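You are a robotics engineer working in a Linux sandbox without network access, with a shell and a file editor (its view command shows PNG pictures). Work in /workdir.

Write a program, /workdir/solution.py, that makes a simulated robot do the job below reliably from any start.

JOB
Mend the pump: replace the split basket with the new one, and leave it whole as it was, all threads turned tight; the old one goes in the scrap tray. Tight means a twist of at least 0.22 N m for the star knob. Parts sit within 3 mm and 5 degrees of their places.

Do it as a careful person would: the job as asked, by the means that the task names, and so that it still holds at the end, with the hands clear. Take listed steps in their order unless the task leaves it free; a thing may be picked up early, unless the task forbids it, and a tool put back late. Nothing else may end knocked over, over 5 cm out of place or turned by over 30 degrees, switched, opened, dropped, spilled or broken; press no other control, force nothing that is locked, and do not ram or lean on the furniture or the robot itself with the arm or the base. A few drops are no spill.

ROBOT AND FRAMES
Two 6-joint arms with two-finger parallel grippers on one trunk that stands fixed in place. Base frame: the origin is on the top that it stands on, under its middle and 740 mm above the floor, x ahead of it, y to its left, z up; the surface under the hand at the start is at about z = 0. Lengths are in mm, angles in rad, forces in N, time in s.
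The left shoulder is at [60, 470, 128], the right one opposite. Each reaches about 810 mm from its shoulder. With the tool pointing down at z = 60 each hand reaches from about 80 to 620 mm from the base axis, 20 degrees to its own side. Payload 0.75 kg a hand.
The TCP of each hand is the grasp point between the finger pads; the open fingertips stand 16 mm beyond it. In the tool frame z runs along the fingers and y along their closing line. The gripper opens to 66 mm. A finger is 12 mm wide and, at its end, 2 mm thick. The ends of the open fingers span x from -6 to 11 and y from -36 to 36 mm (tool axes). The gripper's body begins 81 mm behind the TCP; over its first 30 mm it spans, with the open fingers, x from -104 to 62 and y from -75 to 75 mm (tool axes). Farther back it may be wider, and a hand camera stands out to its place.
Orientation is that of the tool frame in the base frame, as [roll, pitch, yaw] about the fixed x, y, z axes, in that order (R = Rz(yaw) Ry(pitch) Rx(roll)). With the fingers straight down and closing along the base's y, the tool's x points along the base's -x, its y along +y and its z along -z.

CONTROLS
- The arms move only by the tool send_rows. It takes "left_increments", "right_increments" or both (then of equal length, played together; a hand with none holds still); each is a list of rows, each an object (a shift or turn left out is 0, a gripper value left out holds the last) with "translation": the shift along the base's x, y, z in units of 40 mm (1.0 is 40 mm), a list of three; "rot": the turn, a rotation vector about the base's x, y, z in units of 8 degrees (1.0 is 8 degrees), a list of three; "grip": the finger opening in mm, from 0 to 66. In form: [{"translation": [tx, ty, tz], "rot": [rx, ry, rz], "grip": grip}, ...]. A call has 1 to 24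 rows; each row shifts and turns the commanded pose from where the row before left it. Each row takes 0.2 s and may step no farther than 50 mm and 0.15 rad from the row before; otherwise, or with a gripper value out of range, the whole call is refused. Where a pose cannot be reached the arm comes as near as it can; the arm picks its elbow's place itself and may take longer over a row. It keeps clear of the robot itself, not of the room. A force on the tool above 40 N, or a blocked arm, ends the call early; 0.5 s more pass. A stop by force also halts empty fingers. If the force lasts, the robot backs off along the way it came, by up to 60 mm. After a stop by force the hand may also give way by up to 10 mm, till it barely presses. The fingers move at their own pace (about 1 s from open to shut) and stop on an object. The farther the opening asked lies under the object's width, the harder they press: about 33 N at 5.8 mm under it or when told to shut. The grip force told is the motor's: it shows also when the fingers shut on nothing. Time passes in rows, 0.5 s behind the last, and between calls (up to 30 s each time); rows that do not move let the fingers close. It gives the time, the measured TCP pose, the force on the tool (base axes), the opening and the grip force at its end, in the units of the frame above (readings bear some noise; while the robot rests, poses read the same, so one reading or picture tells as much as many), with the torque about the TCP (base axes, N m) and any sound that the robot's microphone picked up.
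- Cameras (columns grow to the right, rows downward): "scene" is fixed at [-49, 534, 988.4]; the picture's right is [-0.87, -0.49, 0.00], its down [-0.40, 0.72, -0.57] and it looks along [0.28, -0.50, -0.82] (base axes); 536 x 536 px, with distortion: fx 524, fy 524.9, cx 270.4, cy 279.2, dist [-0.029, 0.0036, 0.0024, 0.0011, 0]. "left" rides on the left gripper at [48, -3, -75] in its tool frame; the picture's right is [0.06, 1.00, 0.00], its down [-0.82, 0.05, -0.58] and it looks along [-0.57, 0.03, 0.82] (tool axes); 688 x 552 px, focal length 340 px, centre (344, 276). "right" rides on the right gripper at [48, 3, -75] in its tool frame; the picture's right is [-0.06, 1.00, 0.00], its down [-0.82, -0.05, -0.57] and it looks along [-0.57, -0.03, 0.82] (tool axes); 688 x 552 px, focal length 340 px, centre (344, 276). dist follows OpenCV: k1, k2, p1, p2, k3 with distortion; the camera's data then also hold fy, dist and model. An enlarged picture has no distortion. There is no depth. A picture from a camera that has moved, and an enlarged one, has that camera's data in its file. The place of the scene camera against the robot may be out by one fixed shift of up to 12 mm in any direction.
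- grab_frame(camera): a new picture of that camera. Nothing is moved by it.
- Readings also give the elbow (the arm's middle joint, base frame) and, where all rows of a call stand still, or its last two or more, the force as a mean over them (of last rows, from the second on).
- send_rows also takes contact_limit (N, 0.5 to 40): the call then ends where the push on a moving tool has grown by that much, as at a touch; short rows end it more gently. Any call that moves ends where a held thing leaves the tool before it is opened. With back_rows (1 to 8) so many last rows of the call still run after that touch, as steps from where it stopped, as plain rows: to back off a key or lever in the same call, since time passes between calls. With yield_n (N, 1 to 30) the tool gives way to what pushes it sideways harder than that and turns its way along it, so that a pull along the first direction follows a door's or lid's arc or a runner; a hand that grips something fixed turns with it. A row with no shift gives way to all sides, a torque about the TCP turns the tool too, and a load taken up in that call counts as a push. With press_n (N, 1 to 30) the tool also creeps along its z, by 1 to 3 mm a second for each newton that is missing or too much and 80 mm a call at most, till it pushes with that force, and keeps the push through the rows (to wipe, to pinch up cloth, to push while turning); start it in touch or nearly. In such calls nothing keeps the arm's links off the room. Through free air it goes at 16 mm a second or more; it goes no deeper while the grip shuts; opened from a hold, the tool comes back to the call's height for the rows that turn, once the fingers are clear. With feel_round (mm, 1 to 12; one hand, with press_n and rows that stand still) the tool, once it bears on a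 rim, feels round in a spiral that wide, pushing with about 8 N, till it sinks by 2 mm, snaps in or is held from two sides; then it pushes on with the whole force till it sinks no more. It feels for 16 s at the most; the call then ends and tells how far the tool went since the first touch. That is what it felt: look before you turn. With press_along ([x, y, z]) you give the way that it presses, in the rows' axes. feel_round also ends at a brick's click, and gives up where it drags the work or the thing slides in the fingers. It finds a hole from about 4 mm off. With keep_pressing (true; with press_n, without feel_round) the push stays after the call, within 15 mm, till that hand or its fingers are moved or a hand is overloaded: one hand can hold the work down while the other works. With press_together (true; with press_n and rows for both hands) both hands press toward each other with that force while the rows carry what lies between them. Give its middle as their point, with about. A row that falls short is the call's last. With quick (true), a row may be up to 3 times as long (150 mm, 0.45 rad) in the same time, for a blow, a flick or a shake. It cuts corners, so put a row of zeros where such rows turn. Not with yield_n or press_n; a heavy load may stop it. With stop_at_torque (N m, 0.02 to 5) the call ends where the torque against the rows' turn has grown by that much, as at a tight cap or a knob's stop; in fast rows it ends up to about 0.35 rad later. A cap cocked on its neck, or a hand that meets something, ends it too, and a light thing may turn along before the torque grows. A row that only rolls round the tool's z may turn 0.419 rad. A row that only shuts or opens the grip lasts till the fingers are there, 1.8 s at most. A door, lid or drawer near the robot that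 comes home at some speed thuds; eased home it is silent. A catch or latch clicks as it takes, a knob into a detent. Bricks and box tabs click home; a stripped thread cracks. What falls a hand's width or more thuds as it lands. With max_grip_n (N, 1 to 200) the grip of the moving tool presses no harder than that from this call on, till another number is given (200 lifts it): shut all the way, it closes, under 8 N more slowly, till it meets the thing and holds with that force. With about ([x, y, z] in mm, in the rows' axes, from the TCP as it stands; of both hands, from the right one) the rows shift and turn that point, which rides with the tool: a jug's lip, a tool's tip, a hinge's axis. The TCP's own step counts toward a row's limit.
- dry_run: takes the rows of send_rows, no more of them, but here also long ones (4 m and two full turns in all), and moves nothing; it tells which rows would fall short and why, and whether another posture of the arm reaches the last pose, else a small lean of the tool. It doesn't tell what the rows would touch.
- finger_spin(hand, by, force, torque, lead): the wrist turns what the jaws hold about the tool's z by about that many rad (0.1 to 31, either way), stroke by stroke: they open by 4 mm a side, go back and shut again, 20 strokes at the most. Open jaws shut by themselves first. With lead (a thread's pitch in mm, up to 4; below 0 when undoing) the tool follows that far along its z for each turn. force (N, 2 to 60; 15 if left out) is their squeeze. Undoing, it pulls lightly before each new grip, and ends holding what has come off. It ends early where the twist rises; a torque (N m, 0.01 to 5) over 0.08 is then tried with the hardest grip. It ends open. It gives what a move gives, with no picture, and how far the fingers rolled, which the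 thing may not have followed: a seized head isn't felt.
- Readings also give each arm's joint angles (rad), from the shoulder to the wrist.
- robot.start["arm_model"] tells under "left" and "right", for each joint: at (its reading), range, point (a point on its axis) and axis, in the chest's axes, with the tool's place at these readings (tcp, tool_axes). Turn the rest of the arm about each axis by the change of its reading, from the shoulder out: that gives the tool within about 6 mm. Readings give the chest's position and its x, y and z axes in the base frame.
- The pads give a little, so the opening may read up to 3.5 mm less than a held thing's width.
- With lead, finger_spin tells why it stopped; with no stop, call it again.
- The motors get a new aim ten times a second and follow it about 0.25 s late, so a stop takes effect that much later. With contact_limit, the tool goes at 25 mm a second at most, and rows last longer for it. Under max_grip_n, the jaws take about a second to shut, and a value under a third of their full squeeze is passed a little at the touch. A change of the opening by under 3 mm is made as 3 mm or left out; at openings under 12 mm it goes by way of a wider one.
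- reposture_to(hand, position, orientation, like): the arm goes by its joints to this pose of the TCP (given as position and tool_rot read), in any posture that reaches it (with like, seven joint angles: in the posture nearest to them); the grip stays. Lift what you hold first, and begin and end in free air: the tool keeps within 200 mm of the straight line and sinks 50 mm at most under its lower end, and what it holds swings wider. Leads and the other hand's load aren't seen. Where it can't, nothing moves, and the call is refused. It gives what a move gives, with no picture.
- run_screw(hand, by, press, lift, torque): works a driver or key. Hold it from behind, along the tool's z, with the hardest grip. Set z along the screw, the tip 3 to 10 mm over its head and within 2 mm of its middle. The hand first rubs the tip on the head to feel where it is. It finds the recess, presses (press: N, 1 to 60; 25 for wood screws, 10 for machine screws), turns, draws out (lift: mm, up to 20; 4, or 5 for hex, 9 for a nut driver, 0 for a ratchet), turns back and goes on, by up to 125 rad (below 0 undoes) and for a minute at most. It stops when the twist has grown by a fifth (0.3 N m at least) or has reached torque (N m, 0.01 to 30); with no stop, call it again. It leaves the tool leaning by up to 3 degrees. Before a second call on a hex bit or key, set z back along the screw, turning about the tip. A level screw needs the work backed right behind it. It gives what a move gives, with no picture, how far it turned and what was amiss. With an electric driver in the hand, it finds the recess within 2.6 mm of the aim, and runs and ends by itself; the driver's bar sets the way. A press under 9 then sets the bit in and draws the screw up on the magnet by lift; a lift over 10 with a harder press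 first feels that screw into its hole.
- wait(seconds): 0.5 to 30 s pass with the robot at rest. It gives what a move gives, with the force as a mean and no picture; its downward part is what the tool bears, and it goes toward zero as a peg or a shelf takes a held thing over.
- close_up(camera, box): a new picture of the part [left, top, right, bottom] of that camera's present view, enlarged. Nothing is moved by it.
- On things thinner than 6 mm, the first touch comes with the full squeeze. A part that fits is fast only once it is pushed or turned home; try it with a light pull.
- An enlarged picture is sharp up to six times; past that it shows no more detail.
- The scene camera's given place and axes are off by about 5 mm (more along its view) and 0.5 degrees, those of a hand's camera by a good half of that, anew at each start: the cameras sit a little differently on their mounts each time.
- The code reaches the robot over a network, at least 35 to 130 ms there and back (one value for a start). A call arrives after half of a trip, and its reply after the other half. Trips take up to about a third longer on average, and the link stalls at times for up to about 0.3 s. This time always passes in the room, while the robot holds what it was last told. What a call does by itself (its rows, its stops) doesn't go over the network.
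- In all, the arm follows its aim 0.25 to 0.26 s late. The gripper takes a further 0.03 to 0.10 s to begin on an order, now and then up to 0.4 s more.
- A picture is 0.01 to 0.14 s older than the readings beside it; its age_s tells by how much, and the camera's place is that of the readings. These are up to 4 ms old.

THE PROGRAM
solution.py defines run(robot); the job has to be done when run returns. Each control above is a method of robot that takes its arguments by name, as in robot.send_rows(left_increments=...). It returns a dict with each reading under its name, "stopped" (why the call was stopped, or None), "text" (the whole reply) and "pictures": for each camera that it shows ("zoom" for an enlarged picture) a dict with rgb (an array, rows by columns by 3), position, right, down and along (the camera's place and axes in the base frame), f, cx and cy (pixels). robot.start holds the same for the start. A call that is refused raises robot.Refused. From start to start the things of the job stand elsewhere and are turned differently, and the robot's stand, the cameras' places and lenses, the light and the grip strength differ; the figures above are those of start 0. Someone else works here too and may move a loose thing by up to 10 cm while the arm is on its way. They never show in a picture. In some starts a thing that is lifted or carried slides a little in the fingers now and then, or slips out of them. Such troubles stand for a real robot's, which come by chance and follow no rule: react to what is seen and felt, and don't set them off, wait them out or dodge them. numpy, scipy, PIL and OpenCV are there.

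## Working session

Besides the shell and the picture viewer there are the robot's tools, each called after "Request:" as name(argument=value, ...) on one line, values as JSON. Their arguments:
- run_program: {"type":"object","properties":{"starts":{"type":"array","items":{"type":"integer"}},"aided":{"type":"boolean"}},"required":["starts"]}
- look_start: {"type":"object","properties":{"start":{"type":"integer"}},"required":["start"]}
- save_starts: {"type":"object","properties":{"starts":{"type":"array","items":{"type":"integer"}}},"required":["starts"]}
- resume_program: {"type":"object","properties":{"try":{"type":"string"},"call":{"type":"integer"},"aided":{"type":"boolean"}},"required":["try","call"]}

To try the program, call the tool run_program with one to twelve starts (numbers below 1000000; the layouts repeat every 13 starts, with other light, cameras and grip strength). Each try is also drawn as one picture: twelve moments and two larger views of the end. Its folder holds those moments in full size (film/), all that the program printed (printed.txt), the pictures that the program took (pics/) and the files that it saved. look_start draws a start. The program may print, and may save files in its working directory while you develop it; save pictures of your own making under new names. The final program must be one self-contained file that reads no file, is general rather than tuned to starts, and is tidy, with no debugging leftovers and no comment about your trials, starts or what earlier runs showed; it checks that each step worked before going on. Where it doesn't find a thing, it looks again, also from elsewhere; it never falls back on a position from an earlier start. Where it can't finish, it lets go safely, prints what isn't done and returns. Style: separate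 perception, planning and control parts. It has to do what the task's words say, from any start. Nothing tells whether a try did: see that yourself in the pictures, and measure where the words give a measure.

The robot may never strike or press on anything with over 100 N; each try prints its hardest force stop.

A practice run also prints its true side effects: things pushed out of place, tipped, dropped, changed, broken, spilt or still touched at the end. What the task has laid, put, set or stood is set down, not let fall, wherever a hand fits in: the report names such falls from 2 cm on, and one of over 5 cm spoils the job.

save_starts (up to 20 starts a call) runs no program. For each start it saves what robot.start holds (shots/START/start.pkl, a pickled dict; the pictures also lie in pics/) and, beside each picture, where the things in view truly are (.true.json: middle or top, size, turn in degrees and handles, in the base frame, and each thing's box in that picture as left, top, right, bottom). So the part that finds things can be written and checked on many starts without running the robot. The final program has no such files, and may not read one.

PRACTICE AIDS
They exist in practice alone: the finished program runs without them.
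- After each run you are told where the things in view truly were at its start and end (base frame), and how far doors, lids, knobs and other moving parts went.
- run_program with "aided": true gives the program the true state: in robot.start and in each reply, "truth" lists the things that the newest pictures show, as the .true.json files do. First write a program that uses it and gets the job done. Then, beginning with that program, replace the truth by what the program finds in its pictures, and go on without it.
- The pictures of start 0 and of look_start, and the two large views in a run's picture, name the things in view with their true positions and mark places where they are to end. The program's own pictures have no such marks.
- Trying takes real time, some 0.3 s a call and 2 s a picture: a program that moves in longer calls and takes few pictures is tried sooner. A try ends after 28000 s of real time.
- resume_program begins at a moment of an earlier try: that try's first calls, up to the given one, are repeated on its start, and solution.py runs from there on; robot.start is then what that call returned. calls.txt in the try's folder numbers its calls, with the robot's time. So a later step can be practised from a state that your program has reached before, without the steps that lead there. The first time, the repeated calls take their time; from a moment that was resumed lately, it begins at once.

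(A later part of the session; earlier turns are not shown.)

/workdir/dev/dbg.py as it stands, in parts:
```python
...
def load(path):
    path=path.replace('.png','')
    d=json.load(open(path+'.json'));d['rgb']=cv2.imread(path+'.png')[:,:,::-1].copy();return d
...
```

Request:
run_program(starts=[198,207,208,209,210,211,212,213,214,215,216,219], aided=true)

```text
start 198: the program ran to its end; ended at 2124 s after 770 calls; force stops 0; side effects: none; picture: runs/042_start198/film.png
truly, at the start (base frame, mm): pool pump middle [199.0, -110.0, 117.0], turned -98.0 degrees; new basket middle [459.0, -138.0, 64.0], turned 78.0 degrees; strainer lid middle [209.0, -38.0, 184.0], turned -98.0 degrees; clamp bar middle [209.0, -38.0, 216.0], turned -8.0 degrees; star knob middle [126.0, -27.0, 237.0], turned -98.0 degrees; star knob middle [292.0, -49.0, 237.0], turned -98.0 degrees; split basket middle [209.0, -38.0, 117.0], turned -98.0 degrees; scrap tray top [431.0, 130.0, 4.0], turned 73.0 degrees; leaflet middle [644.0, 360.0, 133.0], turned -91.0 degrees
truly, at the end (base frame, mm): pool pump middle [199.0, -110.0, 117.0], turned -98.0 degrees; new basket middle [209.0, -38.0, 117.0], turned 98.0 degrees; strainer lid middle [208.0, -37.0, 184.0], turned -97.0 degrees; clamp bar middle [208.0, -38.0, 216.0], turned -8.0 degrees; star knob middle [125.0, -27.0, 237.0], turned -13.0 degrees; star knob middle [292.0, -49.0, 237.0], turned -74.0 degrees; split basket middle [433.0, 126.0, 68.0], turned -43.0 degrees; scrap tray top [431.0, 130.0, 4.0], turned 73.0 degrees; leaflet middle [644.0, 360.0, 133.0], turned -91.0 degrees
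truly, parts that move: garden sliding door slides from 0 (shut) to 1250 (open) mm: 1250 at the start, 1250 to 1250 on the way, 1250 at the end
While bringing the star knob to the seat: the star knob is not where it was.
real 2575 steps left 0

start 207: the program ran to its end; ended at 1026 s after 543 calls; force stops 0; side effects: none; picture: runs/042_start207/film.png
truly, at the start (base frame, mm): pool pump middle [179.0, 60.0, 117.0], turned -83.0 degrees; new basket middle [376.0, -27.0, 64.0], turned 12.0 degrees; strainer lid middle [170.0, 132.0, 184.0], turned -83.0 degrees; clamp bar middle [170.0, 132.0, 216.0], turned 7.0 degrees; star knob middle [87.0, 122.0, 237.0], turned -83.0 degrees; star knob middle [253.0, 142.0, 237.0], turned -83.0 degrees; split basket middle [170.0, 132.0, 117.0], turned -83.0 degrees; scrap tray top [400.0, 285.0, 4.0], turned -90.0 degrees; scrap tray middle [400.0, 285.0, 18.0], turned -90.0 degrees
truly, at the end (base frame, mm): pool pump middle [179.0, 60.0, 117.0], turned -84.0 degrees; new basket middle [171.0, 131.0, 117.0], turned 96.0 degrees; strainer lid middle [171.0, 132.0, 184.0], turned -83.0 degrees; clamp bar middle [170.0, 133.0, 216.0], turned 6.0 degrees; star knob middle [87.0, 123.0, 237.0], turned 30.0 degrees; star knob middle [254.0, 142.0, 237.0], turned -87.0 degrees; split basket middle [388.0, 286.0, 68.0], turned -89.0 degrees; scrap tray middle [400.0, 285.0, 18.0], turned -90.0 degrees; leaflet middle [650.0, 365.0, 133.0], turned -85.0 degrees
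truly, parts that move: garden sliding door slides from 0 (shut) to 1250 (open) mm: 1250 at the start, 1250 to 1250 on the way, 1250 at the end
real 1261 steps left 0

start 208: the program ran to its end; ended at 1767 s after 688 calls; force stops 0; side effects: none; picture: runs/042_start208/film.png
truly, at the start (base frame, mm): pool pump middle [240.0, -79.0, 117.0], turned -102.0 degrees; new basket middle [305.0, -381.0, 64.0], turned -6.0 degrees; strainer lid middle [255.0, -8.0, 184.0], turned -102.0 degrees; clamp bar middle [255.0, -8.0, 216.0], turned -12.0 degrees; star knob middle [173.0, 10.0, 237.0], turned -102.0 degrees; star knob middle [337.0, -25.0, 237.0], turned -102.0 degrees; split basket middle [255.0, -8.0, 117.0], turned -102.0 degrees; scrap tray top [300.0, 235.0, 4.0], turned -90.0 degrees; garden sliding door middle [467.0, 813.0, 394.0], slid to 1250.0 (shut 0.0, open 1250.0); scrap tray middle [300.0, 235.0, 18.0], turned -90.0 degrees; leaflet middle [529.0, 191.0, 133.0], turned -92.0 degrees
truly, at the end (base frame, mm): pool pump middle [239.0, -78.0, 117.0], turned -103.0 degrees; new basket middle [256.0, -7.0, 117.0], turned 78.0 degrees; strainer lid middle [256.0, -6.0, 184.0], turned -103.0 degrees; clamp bar middle [256.0, -6.0, 216.0], turned -13.0 degrees; star knob middle [173.0, 11.0, 237.0], turned -123.0 degrees; star knob middle [337.0, -25.0, 237.0], turned 3.0 degrees; split basket middle [304.0, 235.0, 68.0], turned -44.0 degrees; scrap tray top [300.0, 235.0, 4.0], turned -90.0 degrees; scrap tray middle [300.0, 235.0, 18.0], turned -90.0 degrees; leaflet middle [529.0, 191.0, 133.0], turned -92.0 degrees
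truly, parts that move: garden sliding door slides from 0 (shut) to 1250 (open) mm: 1250 at the start, 1250 to 1250 on the way, 1250 at the end
real 2055 steps left 0

start 209: the program ran to its end; ended at 1191 s after 582 calls; force stops 0; side effects: none; picture: runs/042_start209/film.png
truly, at the start (base frame, mm): pool pump middle [179.0, 27.0, 117.0], turned -92.0 degrees; new basket middle [367.0, -331.0, 64.0], turned -114.0 degrees; strainer lid middle [183.0, 100.0, 184.0], turned -92.0 degrees; clamp bar middle [183.0, 100.0, 216.0], turned -2.0 degrees; star knob middle [99.0, 103.0, 237.0], turned -92.0 degrees; star knob middle [266.0, 96.0, 237.0], turned -92.0 degrees; split basket middle [183.0, 100.0, 117.0], turned -92.0 degrees; scrap tray top [420.0, -12.0, 4.0], turned 120.0 degrees
truly, at the end (base frame, mm): pool pump middle [179.0, 27.0, 117.0], turned -93.0 degrees; new basket middle [182.0, 99.0, 117.0], turned -93.0 degrees; strainer lid middle [183.0, 100.0, 184.0], turned -93.0 degrees; clamp bar middle [182.0, 100.0, 216.0], turned -3.0 degrees; star knob middle [99.0, 104.0, 237.0], turned -70.0 degrees; star knob middle [267.0, 96.0, 237.0], turned -78.0 degrees; split basket middle [420.0, -15.0, 68.0], turned -54.0 degrees; scrap tray top [420.0, -12.0, 4.0], turned 120.0 degrees; garden sliding door middle [567.0, 763.0, 394.0], slid to 1250.0 (shut 0.0, open 1250.0)
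truly, parts that move: garden sliding door slides from 0 (shut) to 1250 (open) mm: 1250 at the start, 1250 to 1250 on the way, 1250 at the end
While bringing the new basket to the seat: stopped in row 9 (left hand): the held thing left the tool; the commanded pose is now the measured one.
real 1419 steps left 0

start 210: the program ran to its end; ended at 1991 s after 805 calls; force stops 0; side effects: none; picture: runs/042_start210/film.png
truly, at the start (base frame, mm): pool pump middle [328.0, -125.0, 117.0], turned -146.0 degrees; new basket middle [264.0, -365.0, 64.0], turned 88.0 degrees; strainer lid middle [388.0, -84.0, 184.0], turned -146.0 degrees; clamp bar middle [388.0, -84.0, 216.0], turned -56.0 degrees; star knob middle [341.0, -14.0, 237.0], turned -146.0 degrees; star knob middle [436.0, -153.0, 237.0], turned -146.0 degrees; split basket middle [388.0, -84.0, 117.0], turned -146.0 degrees; scrap tray top [400.0, 185.0, 4.0], turned -90.0 degrees; garden sliding door middle [567.0, 763.0, 394.0], slid to 1250.0 (shut 0.0, open 1250.0); leaflet middle [612.0, 310.0, 133.0], turned -91.0 degrees; scrap tray middle [400.0, 185.0, 18.0], turned -90.0 degrees
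truly, at the end (base frame, mm): pool pump middle [328.0, -126.0, 117.0], turned -146.0 degrees; new basket middle [388.0, -85.0, 117.0], turned 61.0 degrees; strainer lid middle [387.0, -85.0, 184.0], turned -145.0 degrees; clamp bar middle [389.0, -85.0, 216.0], turned -56.0 degrees; star knob middle [341.0, -15.0, 237.0], turned -168.0 degrees; star knob middle [436.0, -154.0, 237.0], turned -148.0 degrees; split basket middle [390.0, 185.0, 68.0], turned -132.0 degrees; scrap tray top [400.0, 185.0, 4.0], turned -90.0 degrees; garden sliding door middle [567.0, 763.0, 394.0], slid to 1250.0 (shut 0.0, open 1250.0); leaflet middle [612.0, 310.0, 133.0], turned -91.0 degrees
truly, parts that move: garden sliding door slides from 0 (shut) to 1250 (open) mm: 1250 at the start, 1250 to 1250 on the way, 1250 at the end
While bringing the clamp bar to the seat: stopped in row 6 (right hand): the held thing left the tool; the commanded pose is now the measured one.
real 2331 steps left 0

start 211: the program ran to its end; ended at 1370 s after 619 calls; force stops 0; side effects: none; picture: runs/042_start211/film.png
truly, at the start (base frame, mm): pool pump middle [199.0, -110.0, 117.0], turned -98.0 degrees; new basket middle [459.0, -138.0, 64.0], turned 78.0 degrees; strainer lid middle [209.0, -38.0, 184.0], turned -98.0 degrees; clamp bar middle [209.0, -38.0, 216.0], turned -8.0 degrees; star knob middle [126.0, -27.0, 237.0], turned -98.0 degrees; star knob middle [292.0, -49.0, 237.0], turned -98.0 degrees; split basket middle [209.0, -38.0, 117.0], turned -98.0 degrees; scrap tray top [431.0, 130.0, 4.0], turned 73.0 degrees; leaflet middle [644.0, 360.0, 133.0], turned -91.0 degrees
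truly, at the end (base frame, mm): pool pump middle [199.0, -111.0, 117.0], turned -97.0 degrees; new basket middle [208.0, -40.0, 117.0], turned 81.0 degrees; strainer lid middle [207.0, -39.0, 184.0], turned -103.0 degrees; clamp bar middle [207.0, -38.0, 216.0], turned -8.0 degrees; star knob middle [125.0, -28.0, 237.0], turned -78.0 degrees; star knob middle [291.0, -50.0, 237.0], turned -115.0 degrees; split basket middle [432.0, 130.0, 68.0], turned -42.0 degrees; scrap tray top [431.0, 130.0, 4.0], turned 73.0 degrees; leaflet middle [644.0, 360.0, 133.0], turned -91.0 degrees
While bringing the clamp bar to the seat: stopped in row 4 (right hand): the held thing left the tool; the commanded pose is now the measured one.
real 1661 steps left 0

start 212: the program ran to its end; ended at 1354 s after 596 calls; force stops 0; side effects: none; picture: runs/042_start212/film.png
truly, at the start (base frame, mm): pool pump middle [236.0, -118.0, 117.0], turned -82.0 degrees; new basket middle [340.0, -390.0, 64.0], turned -94.0 degrees; strainer lid middle [226.0, -46.0, 184.0], turned -82.0 degrees; clamp bar middle [226.0, -46.0, 216.0], turned 8.0 degrees; star knob middle [143.0, -57.0, 237.0], turned -82.0 degrees; star knob middle [310.0, -35.0, 237.0], turned -82.0 degrees; split basket middle [226.0, -46.0, 117.0], turned -82.0 degrees; scrap tray top [400.0, 185.0, 4.0], turned -90.0 degrees; garden sliding door middle [567.0, 763.0, 394.0], slid to 1250.0 (shut 0.0, open 1250.0); leaflet middle [617.0, 316.0, 133.0], turned -88.0 degrees; scrap tray middle [400.0, 185.0, 18.0], turned -90.0 degrees
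truly, at the end (base frame, mm): pool pump middle [234.0, -120.0, 117.0], turned -81.0 degrees; new basket middle [223.0, -46.0, 117.0], turned 99.0 degrees; strainer lid middle [223.0, -47.0, 184.0], turned -81.0 degrees; clamp bar middle [223.0, -48.0, 216.0], turned 8.0 degrees; star knob middle [140.0, -60.0, 237.0], turned -53.0 degrees; star knob middle [306.0, -35.0, 237.0], turned -90.0 degrees; split basket middle [402.0, 187.0, 68.0], turned -40.0 degrees; garden sliding door middle [567.0, 763.0, 394.0], slid to 1250.0 (shut 0.0, open 1250.0); leaflet middle [617.0, 316.0, 133.0], turned -88.0 degrees
truly, parts that move: garden sliding door slides from 0 (shut) to 1250 (open) mm: 1250 at the start, 1250 to 1250 on the way, 1250 at the end
real 1577 steps left 0

start 213: the program ran to its end; ended at 1091 s after 488 calls; force stops 0; side effects: none; picture: runs/042_start213/film.png
truly, at the start (base frame, mm): pool pump middle [191.0, -97.0, 117.0], turned -85.0 degrees; new basket middle [431.0, -334.0, 64.0], turned -77.0 degrees; strainer lid middle [184.0, -24.0, 184.0], turned -85.0 degrees; clamp bar middle [184.0, -24.0, 216.0], turned 5.0 degrees; star knob middle [101.0, -32.0, 237.0], turned -85.0 degrees; star knob middle [268.0, -16.0, 237.0], turned -85.0 degrees; split basket middle [184.0, -24.0, 117.0], turned -85.0 degrees; scrap tray top [400.0, 185.0, 4.0], turned -90.0 degrees; garden sliding door middle [567.0, 763.0, 394.0], slid to 1250.0 (shut 0.0, open 1250.0); scrap tray middle [400.0, 185.0, 18.0], turned -90.0 degrees
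truly, at the end (base frame, mm): pool pump middle [192.0, -97.0, 117.0], turned -85.0 degrees; new basket middle [184.0, -23.0, 117.0], turned 95.0 degrees; strainer lid middle [184.0, -24.0, 184.0], turned -84.0 degrees; clamp bar middle [184.0, -24.0, 216.0], turned 5.0 degrees; star knob middle [377.0, 4.0, 15.0], turned -78.0 degrees; split basket middle [401.0, 184.0, 68.0], turned -40.0 degrees; scrap tray top [400.0, 185.0, 4.0], turned -90.0 degrees; garden sliding door middle [567.0, 763.0, 394.0], slid to 1250.0 (shut 0.0, open 1250.0)
truly, parts that move: garden sliding door slides from 0 (shut) to 1250 (open) mm: 1250 at the start, 1250 to 1250 on the way, 1250 at the end
While bringing the star knob to the seat: the star knob is not where it was.
FAILED no hand can bring the star knob to the seat
real 1287 steps left 2

start 214: the program ran to its end; ended at 1466 s after 614 calls; force stops 0; side effects: none; picture: runs/042_start214/film.png
truly, at the start (base frame, mm): pool pump middle [272.0, -103.0, 117.0], turned -85.0 degrees; new basket middle [339.0, -468.0, 64.0], turned -84.0 degrees; strainer lid middle [265.0, -30.0, 184.0], turned -85.0 degrees; clamp bar middle [265.0, -30.0, 216.0], turned 5.0 degrees; star knob middle [182.0, -38.0, 237.0], turned -85.0 degrees; star knob middle [349.0, -22.0, 237.0], turned -85.0 degrees; split basket middle [265.0, -30.0, 117.0], turned -85.0 degrees; scrap tray top [400.0, 185.0, 4.0], turned -90.0 degrees; garden sliding door middle [567.0, 763.0, 394.0], slid to 1250.0 (shut 0.0, open 1250.0); scrap tray middle [400.0, 185.0, 18.0], turned -90.0 degrees
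truly, at the end (base frame, mm): pool pump middle [272.0, -103.0, 117.0], turned -84.0 degrees; new basket middle [263.0, -31.0, 117.0], turned 96.0 degrees; strainer lid middle [264.0, -30.0, 184.0], turned -85.0 degrees; clamp bar middle [264.0, -30.0, 216.0], turned 5.0 degrees; star knob middle [181.0, -39.0, 237.0], turned -63.0 degrees; star knob middle [348.0, -22.0, 237.0], turned -108.0 degrees; split basket middle [399.0, 182.0, 68.0], turned -39.0 degrees; scrap tray top [400.0, 185.0, 4.0], turned -90.0 degrees; garden sliding door middle [567.0, 763.0, 394.0], slid to 1250.0 (shut 0.0, open 1250.0)
truly, parts that move: garden sliding door slides from 0 (shut) to 1250 (open) mm: 1250 at the start, 1250 to 1250 on the way, 1250 at the end
real 1686 steps left 0

start 215: the program ran to its end; ended at 1391 s after 591 calls; force stops 0; side effects: none; picture: runs/042_start215/film.png
truly, at the start (base frame, mm): pool pump middle [278.0, -112.0, 117.0], turned -39.0 degrees; new basket middle [382.0, -446.0, 64.0], turned 80.0 degrees; strainer lid middle [222.0, -66.0, 184.0], turned -39.0 degrees; clamp bar middle [222.0, -66.0, 216.0], turned 51.0 degrees; star knob middle [168.0, -131.0, 237.0], turned -39.0 degrees; star knob middle [275.0, -1.0, 237.0], turned -39.0 degrees; split basket middle [222.0, -66.0, 117.0], turned -39.0 degrees; scrap tray top [400.0, 185.0, 4.0], turned -90.0 degrees; garden sliding door middle [567.0, 763.0, 394.0], slid to 1250.0 (shut 0.0, open 1250.0); scrap tray middle [400.0, 185.0, 18.0], turned -90.0 degrees
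truly, at the end (base frame, mm): pool pump middle [278.0, -112.0, 117.0], turned -39.0 degrees; new basket middle [221.0, -66.0, 117.0], turned -39.0 degrees; strainer lid middle [221.0, -66.0, 184.0], turned -39.0 degrees; clamp bar middle [220.0, -67.0, 216.0], turned 51.0 degrees; star knob middle [168.0, -131.0, 237.0], turned -23.0 degrees; star knob middle [274.0, -1.0, 237.0], turned -30.0 degrees; split basket middle [398.0, 183.0, 68.0], turned -9.0 degrees; garden sliding door middle [567.0, 763.0, 394.0], slid to 1250.0 (shut 0.0, open 1250.0)
truly, parts that move: garden sliding door slides from 0 (shut) to 1250 (open) mm: 1250 at the start, 1250 to 1250 on the way, 1250 at the end
real 1639 steps left 0

start 216: the program ran to its end; ended at 2052 s after 765 calls; force stops 0; side effects: none; picture: runs/042_start216/film.png
truly, at the start (base frame, mm): pool pump middle [261.0, -70.0, 117.0], turned -90.0 degrees; new basket middle [76.0, -212.0, 64.0], turned 17.0 degrees; strainer lid middle [261.0, 3.0, 184.0], turned -90.0 degrees; clamp bar middle [261.0, 3.0, 216.0], turned 0.0 degrees; star knob middle [177.0, 3.0, 237.0], turned -90.0 degrees; star knob middle [345.0, 3.0, 237.0], turned -90.0 degrees; split basket middle [261.0, 3.0, 117.0], turned -90.0 degrees; scrap tray top [250.0, 235.0, 4.0], turned -90.0 degrees; leaflet middle [463.0, 339.0, 133.0], turned -87.0 degrees; garden sliding door middle [417.0, 813.0, 394.0], slid to 1250.0 (shut 0.0, open 1250.0); scrap tray middle [250.0, 235.0, 18.0], turned -90.0 degrees
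truly, at the end (base frame, mm): pool pump middle [260.0, -71.0, 117.0], turned -90.0 degrees; new basket middle [259.0, 2.0, 117.0], turned -84.0 degrees; strainer lid middle [260.0, 3.0, 184.0], turned -90.0 degrees; clamp bar middle [258.0, 2.0, 216.0], turned 1.0 degrees; star knob middle [175.0, 1.0, 237.0], turned -99.0 degrees; star knob middle [343.0, 3.0, 237.0], turned 67.0 degrees; split basket middle [249.0, 232.0, 68.0], turned -50.0 degrees; leaflet middle [463.0, 339.0, 133.0], turned -87.0 degrees; garden sliding door middle [417.0, 813.0, 394.0], slid to 1250.0 (shut 0.0, open 1250.0); scrap tray middle [250.0, 235.0, 18.0], turned -90.0 degrees
truly, parts that move: garden sliding door slides from 0 (shut) to 1250 (open) mm: 1250 at the start, 1250 to 1250 on the way, 1250 at the end
real 2544 steps left 0

start 219: the program ran to its end; ended at 1175 s after 568 calls; force stops 0; side effects: none; picture: runs/042_start219/film.png
truly, at the start (base frame, mm): pool pump middle [250.0, 153.0, 117.0], turned 135.0 degrees; new basket middle [-44.0, 135.0, 64.0], turned -27.0 degrees; strainer lid middle [302.0, 102.0, 184.0], turned 135.0 degrees; clamp bar middle [302.0, 102.0, 216.0], turned -135.0 degrees; star knob middle [361.0, 161.0, 237.0], turned 135.0 degrees; star knob middle [243.0, 42.0, 237.0], turned 135.0 degrees; split basket middle [302.0, 102.0, 117.0], turned 135.0 degrees; scrap tray top [0.0, -185.0, 4.0], turned 90.0 degrees
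truly, at the end (base frame, mm): pool pump middle [250.0, 154.0, 117.0], turned 136.0 degrees; new basket middle [302.0, 103.0, 117.0], turned -44.0 degrees; strainer lid middle [301.0, 104.0, 184.0], turned 136.0 degrees; clamp bar middle [303.0, 104.0, 216.0], turned -135.0 degrees; star knob middle [361.0, 163.0, 237.0], turned 157.0 degrees; star knob middle [243.0, 43.0, 237.0], turned 140.0 degrees; split basket middle [-2.0, -185.0, 68.0], turned -137.0 degrees
real 1471 steps left 0
```

```bash
cd /workdir; N=$(grep -n "!! Mishap" runs/042_start213/notes.txt | head -1 | cut -d: -f1); sed -n "$((N-14)),$((N+22))p" runs/042_start213/notes.txt | cut -c1-190; tail -12 runs/042_start213/notes.txt | cut -c1-190; sed -n 57,110p src/c_parts.py
```

```text
 430      match right (1.5, 0.5) 0.97/80 [ 0.5  0.3  0.2  0.1 -0.  -0. ] pic 102
 430     ->  [188.6 -27.6   0.  -84.5   0. ] err [ 2.8  1.1 -0.3 -0.3 -2.3 -0.5]
 432     settled p [272.2 -18.4 265.1] [-0.8 -0.1  1.3  0.1 -0.3  0.2] F [0.3, 0.5, 0.0] tw 0.00 w 37.4 32.4
 436     lowered 0.8 p [271.9 -19.  258.5] [-1.1 -0.6  0.8  1.  -0.3  0.2] F [-2.4, -3.0, -5.5] tw -0.03 w 37.4 32.6
 437     stroke 0.60 -> 0.59 False z230.4 p [271.9 -19.6 259.8] [-0.3  0.1  3.4 -0.3  0.9  0. ] F [-0.5, 0.2, 0.8] tw 0.02 w 37.4 33.1
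 439      clasp p [271.7 -19.8 261. ]  F [2.4, 4.3, 2.9] tw -0.02 w 38.3 4.9
 440       WATCH star knob [268. -17. 271.] -> [265. -23. 260.] -74.0 1
 442       WATCH star knob [377.   4.  15.] -> [273. -73.  15.] -65.0 178
 442     comes_off False p [267.2 -27.6 273.7]  F [2.6, 4.2, 1.3] tw -0.01 w 55.4 0.0
 442     # reach right
 444       swept right 1 p [269.1 -23.8 288.6] [-0.7  0.9 -2.4 -0.2  0.2  0.2] F [0.6, -0.5, -1.4] tw -0.03 w 55.4 0.1
 445        match right (1.5, 0.5) 0.62/156 [-0.3  0.1 -0.   0.1 -0.   0.1] pic 103
 445       ->  [188.2 -27.7   0.  -84.5   0. ] err [ 3.   1.   0.  -0.2 -2.2 -0.5]
 445       fit part 0.32/84 [ 0.6  0.5 -0.  -0.   0.  19.8] pic 103
 445       !! Mishap see_closely the star knob is not where it was
 445   # EMPTY HAND
 447   # TRACK star knob
 447    # find pump
 448     swept right 1 p [175.6 -72.9 367.1] [ 1.2  2.4 -3.  -0.3  0.   0.2] F [1.4, 6.0, 4.7] tw 0.01 w 66.1 0.1
 449      match right (1.5, 0.5) 0.89/270 [-0.1  0.4 -0.3  0.1 -0.   0.2] pic 104
 449     ->  [188.1 -27.7   0.  -84.3   0. ] err [ 3.8  0.6  0.2  0.2 -2.  -0.8]
 449    pump [188.1 -27.7   0.  -84.3   0. ] true [([184.0, -24.0, 184.0], -84.0, 0)] [([192.0, -97.0, 117.0], -85.0, 0)]
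 449    # SEARCH star knob
 450     swept right 1 p [244.5 -77.3 257.9] [ 0.5  1.4 -0.5 -0.1  0.1 -0.3] F [0.1, 0.3, -1.4] tw -0.02 w 66.1 0.0
 451     sightings [271.9 -19.6   0. ] 250 pic 105 
 452      swept right 1 p [ 299.2 -469.1  348.3] [-0.9  0.9  3.3  0.1 -0.4  0.2] F [-0.9, -0.7, -2.7] tw -0.01 w 66.1 0.0
 453     sightings [200.   0.   0.] 520 pic 106 0.98/121 [ 376.5   -3.7   28.4 -139.1   56. ] | 0.84/64 [371.8  -4.5  26.8 -75.4  57. ] | 0.82/51 [ 373.3   -4.8   24.3 -118.6   90.3]
 454      swept right 1 p [ 300.3 -114.1  231.6] [ 0.7  2.8 -2.  -0.6  0.5  0. ] F [0.3, -0.1, -0.8] tw -0.01 w 66.1 0.0
 455      sightings [376.5  -3.7  28.4] 100 pic 107 0.82/17 [278.5 -74.   13.7 176.9 173.9] | 0.64/28 [278.6 -72.9  14.5 -92.4  57.4] | 0.53/43 [276.  -75.7  11.6 -25.9  87. ]
 455      fit free 0.88/17 [-0.2 -0.2  1.4 -0.8  1.3 -0.4] pic 107
 455      fit free 0.00/29 [ 0.2  0.2 -0.1  0.  -0.1 -1. ] pic 107
 455      fit free 0.52/42 [-0.   0.3 -0.4 -0.9 -0.7 -0.9] pic 107
 455      fit free 0.50/62 [-0.1 -0.1 -0.1 -0.4 -0.3  0.7] pic 107
 455      fit free 0.51/39 [ -1.2   1.3   0.3  -0.7 -10.9   3.5] pic 107
 455      fit free 0.59/29 [-2.6  0.3 -0.9 -4.6  0.1  1.1] pic 107
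 455     INSPECT False 0.00 mount
 455     star knob believed [271.7 -19.3 236.4 -84.3   0. ] true [([377.0, 4.0, 15.0], -78.0, 0), ([274.0, -73.0, 15.0], -64.0, 180)]
 469      ->  [403.7 185.1   0.    0.4   0. ] err [-0.4 -6.1  2.  -2.4  0.4  1.7]
 469     scrap tray believed [403.7 185.1  17.5   0.4   0. ] true [([400.0, 185.0, 4.0], -90.0, None), ([400.0, 185.0, 18.0], -90.0, 0)]
 470      swept left 1 p [140.6 244.3 347.8] [-1.5 -0.2  2.8 -0.4  0.   0. ] F [0.9, -1.0, 0.4] tw -0.03 w 25.8 0.0
 473      swept left 1 p [256.6 332.5 340.9] [-0.1  0.2 -4.1  0.2  0.4  0. ] F [1.3, -0.8, 0.8] tw -0.01 w 25.8 0.0
 476      swept left 1 p [298.7 469.8 347.8] [-1.4 -0.2  2.8  0.1 -0.1  0.2] F [0.8, -0.5, 1.0] tw -0.01 w 25.8 0.0
 479      swept right 1 p [ 142.4 -241.1  342.9] [ 0.3  3.3 -2.1 -0.8  0.2 -0.1] F [0.6, 0.1, -2.8] tw -0.03 w 66.1 0.0
 482      swept right 1 p [ 254.7 -334.9  350.2] [-2.  -2.5  5.2  0.5 -0.5  0.2] F [-0.5, -1.3, -1.2] tw 0.03 w 66.1 0.1
 485      swept right 1 p [ 302.9 -470.3  344.7] [ 2.8 -0.3 -0.3 -0.   0.4 -0.2] F [-0.5, 0.5, -2.7] tw 0.03 w 66.1 0.1
 487     !! Failure plan no hand can bring the star knob to the seat
 487  FAILED Failure('no hand can bring the star knob to the seat')
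 487  # EMPTY HAND
 488  END t 1091.0 real 1287
@dataclass(frozen=True, eq=False)
class Kind:
    """What a loose part looks like and how it is held."""
    shape: Shape
    period: float          # the turn after which it looks the same; 0 for a round one
    handle: float = 0.0    # the height on it at which the pads take it
    depth: float = 0.0     # the tool's z there
    width: float = 0.0     # the opening that the fingers read on it
    flat: bool = False     # whether it can only be taken across its y
    weight: float = 0.5    # N
    entry: float = 0.0     # how far over its place on the pump its close fit begins
    play: float = 0.0      # how far it may be off sideways there
    support: float = 0.55  # the least share of its edges that a true fit finds
    proof: float = 0.7     # the share that a chance match hardly finds
    whole: Shape = None    # what it looks like when it does not stand upright
    leans: tuple = ()      # the angles, in degrees, at which it may lie on a level top
    props: tuple = ()      # more angles at which to look for it, propped on other things

    @property
    def middle(self):
        return UP * self.shape.edges[:, 2].max() / 2

    def resting(self, lean):
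        """Its frame when it leans by so much on a level top, with its middle over the origin."""
        axes = turn_y(lean * DEG)
        return pose(-(axes @ self.middle) * (1, 1, 0) - UP * (self.whole.skin(8) @ axes[2]).min(), axes)


STAR_KNOB = Kind(KNOB, TURN / 6, handle=21, depth=5, width=38.5, weight=0.2, entry=3.1, play=1.0,
                 proof=0.62, whole=WHOLE_KNOB, leans=(0, 57, 90, 180))
CLAMP_BAR = Kind(BAR, math.pi, handle=8.5, depth=11, width=25.6, flat=True, weight=2.0, entry=24.6, play=1.0,
                 support=0.75, proof=0.88, whole=BAR, leans=(0,), props=(12,))
STRAINER_LID = Kind(LID, 0.0, handle=43.5, depth=8, width=35, weight=1.5, entry=7.0, play=1.5,
                    support=0.65, proof=0.84, whole=LID, leans=(0,), props=(20, 40))
STRAINER_BASKET = Kind(BASKET, math.pi, handle=115, depth=5, width=8.5, flat=True, entry=16.0, play=2.0,
                       whole=WHOLE_BASKET, leans=(0, 82), props=(36, 62))
SCRAP_TRAY = Kind(TRAY, TURN / 4)


@dataclass(eq=False)
class Part:
    name: str
    kind: Kind
    seat: np.ndarray = None     # where it belongs, in the pump's frame
    mount: np.ndarray = None    # where it is in the pump's frame, while it is on the pump
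    frame: np.ndarray = None    # where it stands or lies, while it is neither on the pump nor held
    berth: np.ndarray = None    # the place on the table that is kept for it
    trail: np.ndarray = None    # the point at which it was last known to be
    tight: bool = False         # whether it has been tightened, for a knob
    cramped: bool = False       # whether it stands too near other things

    @property
    def fallen(self):
        """Whether it lies somewhere, rather than stands free on the table or in the tray."""
```

```bash
cd /workdir; for r in 042_start210 042_start198 041_start197; do echo "## $r"; grep -n "new basket believed" runs/$r/notes.txt | tail -1 | cut -c1-160; python3 - <<E
import pickle
L=pickle.load(open('runs/$r/log.pkl','rb'));last=None
for n,name,k,r in L:
    T=r.get('truth');T=T['things'] if isinstance(T,dict) else T or []
    for t in T:
        if t['name']=='new basket' and 'centre' in t and t['centre'][2]==117 and (last is None or abs(t['yaw']-last)>2): last=t['yaw'];print(n,t['centre'],t['yaw'],end=' | ')
print()
E
grep "=====" runs/$r/notes.txt | tail -5 | cut -c1-40 | tr '\n' ' '; done
```

```text
## 042_start210
464: 437   new basket believed [395.2 -88.1 116.   34.7   0. ] true [([387.0, -83.0, 117.0], 35.0, 0)]
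431 [387.0, -83.0, 117.0] 35.0 | 656 [389.0, -85.0, 117.0] 29.0 | 781 [388.0, -85.0, 117.0] 61.0 | 
 400  ===== new basket seat t 1013.4 rea  437  ===== strainer lid seat t 1078.7 r  470  ===== clamp bar seat t 1131.7 real  534  ===== star knob seat t 1240.1 real  678  ===== star knob seat t 1594.1 real ## 042_start198
414: 393   new basket believed [201.8 -32.  116.   83.5   0. ] true [([209.0, -37.0, 117.0], 83.0, 0)]
387 [209.0, -38.0, 117.0] 83.0 | 550 [209.0, -38.0, 117.0] 78.0 | 578 [210.0, -38.0, 117.0] 98.0 | 
 330  ===== new basket seat t 987.2 real  393  ===== strainer lid seat t 1120.9 r  427  ===== clamp bar seat t 1193.0 real  464  ===== star knob seat t 1270.5 real  595  ===== star knob seat t 1667.2 real ## 041_start197
394: 386   new basket believed [389.4 -81.5 116.   35.9   0. ] true [([388.0, -84.0, 117.0], 34.0, 0)]
379 [389.0, -84.0, 117.0] 35.0 | 
```

```bash
cd /workdir && ls src && wc -l src/*.py && diff -r src bak/src_042 && echo same; ls runs | tail -30
```

```text
a_geom.py
b_shape.py
c_parts.py
d_view.py
e_hand.py
e_scan.py
f_error.py
f_world.py
g_kin.py
h_plan.py
k_arm.py
m_hand.py
n_scout.py
z_main.py
   113 src/a_geom.py
   144 src/b_shape.py
   125 src/c_parts.py
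   228 src/d_view.py
    37 src/e_hand.py
   227 src/e_scan.py
    54 src/f_error.py
    87 src/f_world.py
    95 src/g_kin.py
   404 src/h_plan.py
   292 src/k_arm.py
   408 src/m_hand.py
   217 src/n_scout.py
   159 src/z_main.py
  2590 total
same
040_start190
040_start191
040_start192
040_start193
040_start194
040_start195
041_start193
041_start196
041_start197
041_start198
041_start199
041_start200
041_start201
041_start202
041_start203
041_start204
041_start205
041_start206
042_start198
042_start207
042_start208
042_start209
042_start210
042_start211
042_start212
042_start213
042_start214
042_start215
042_start216
042_start219
```

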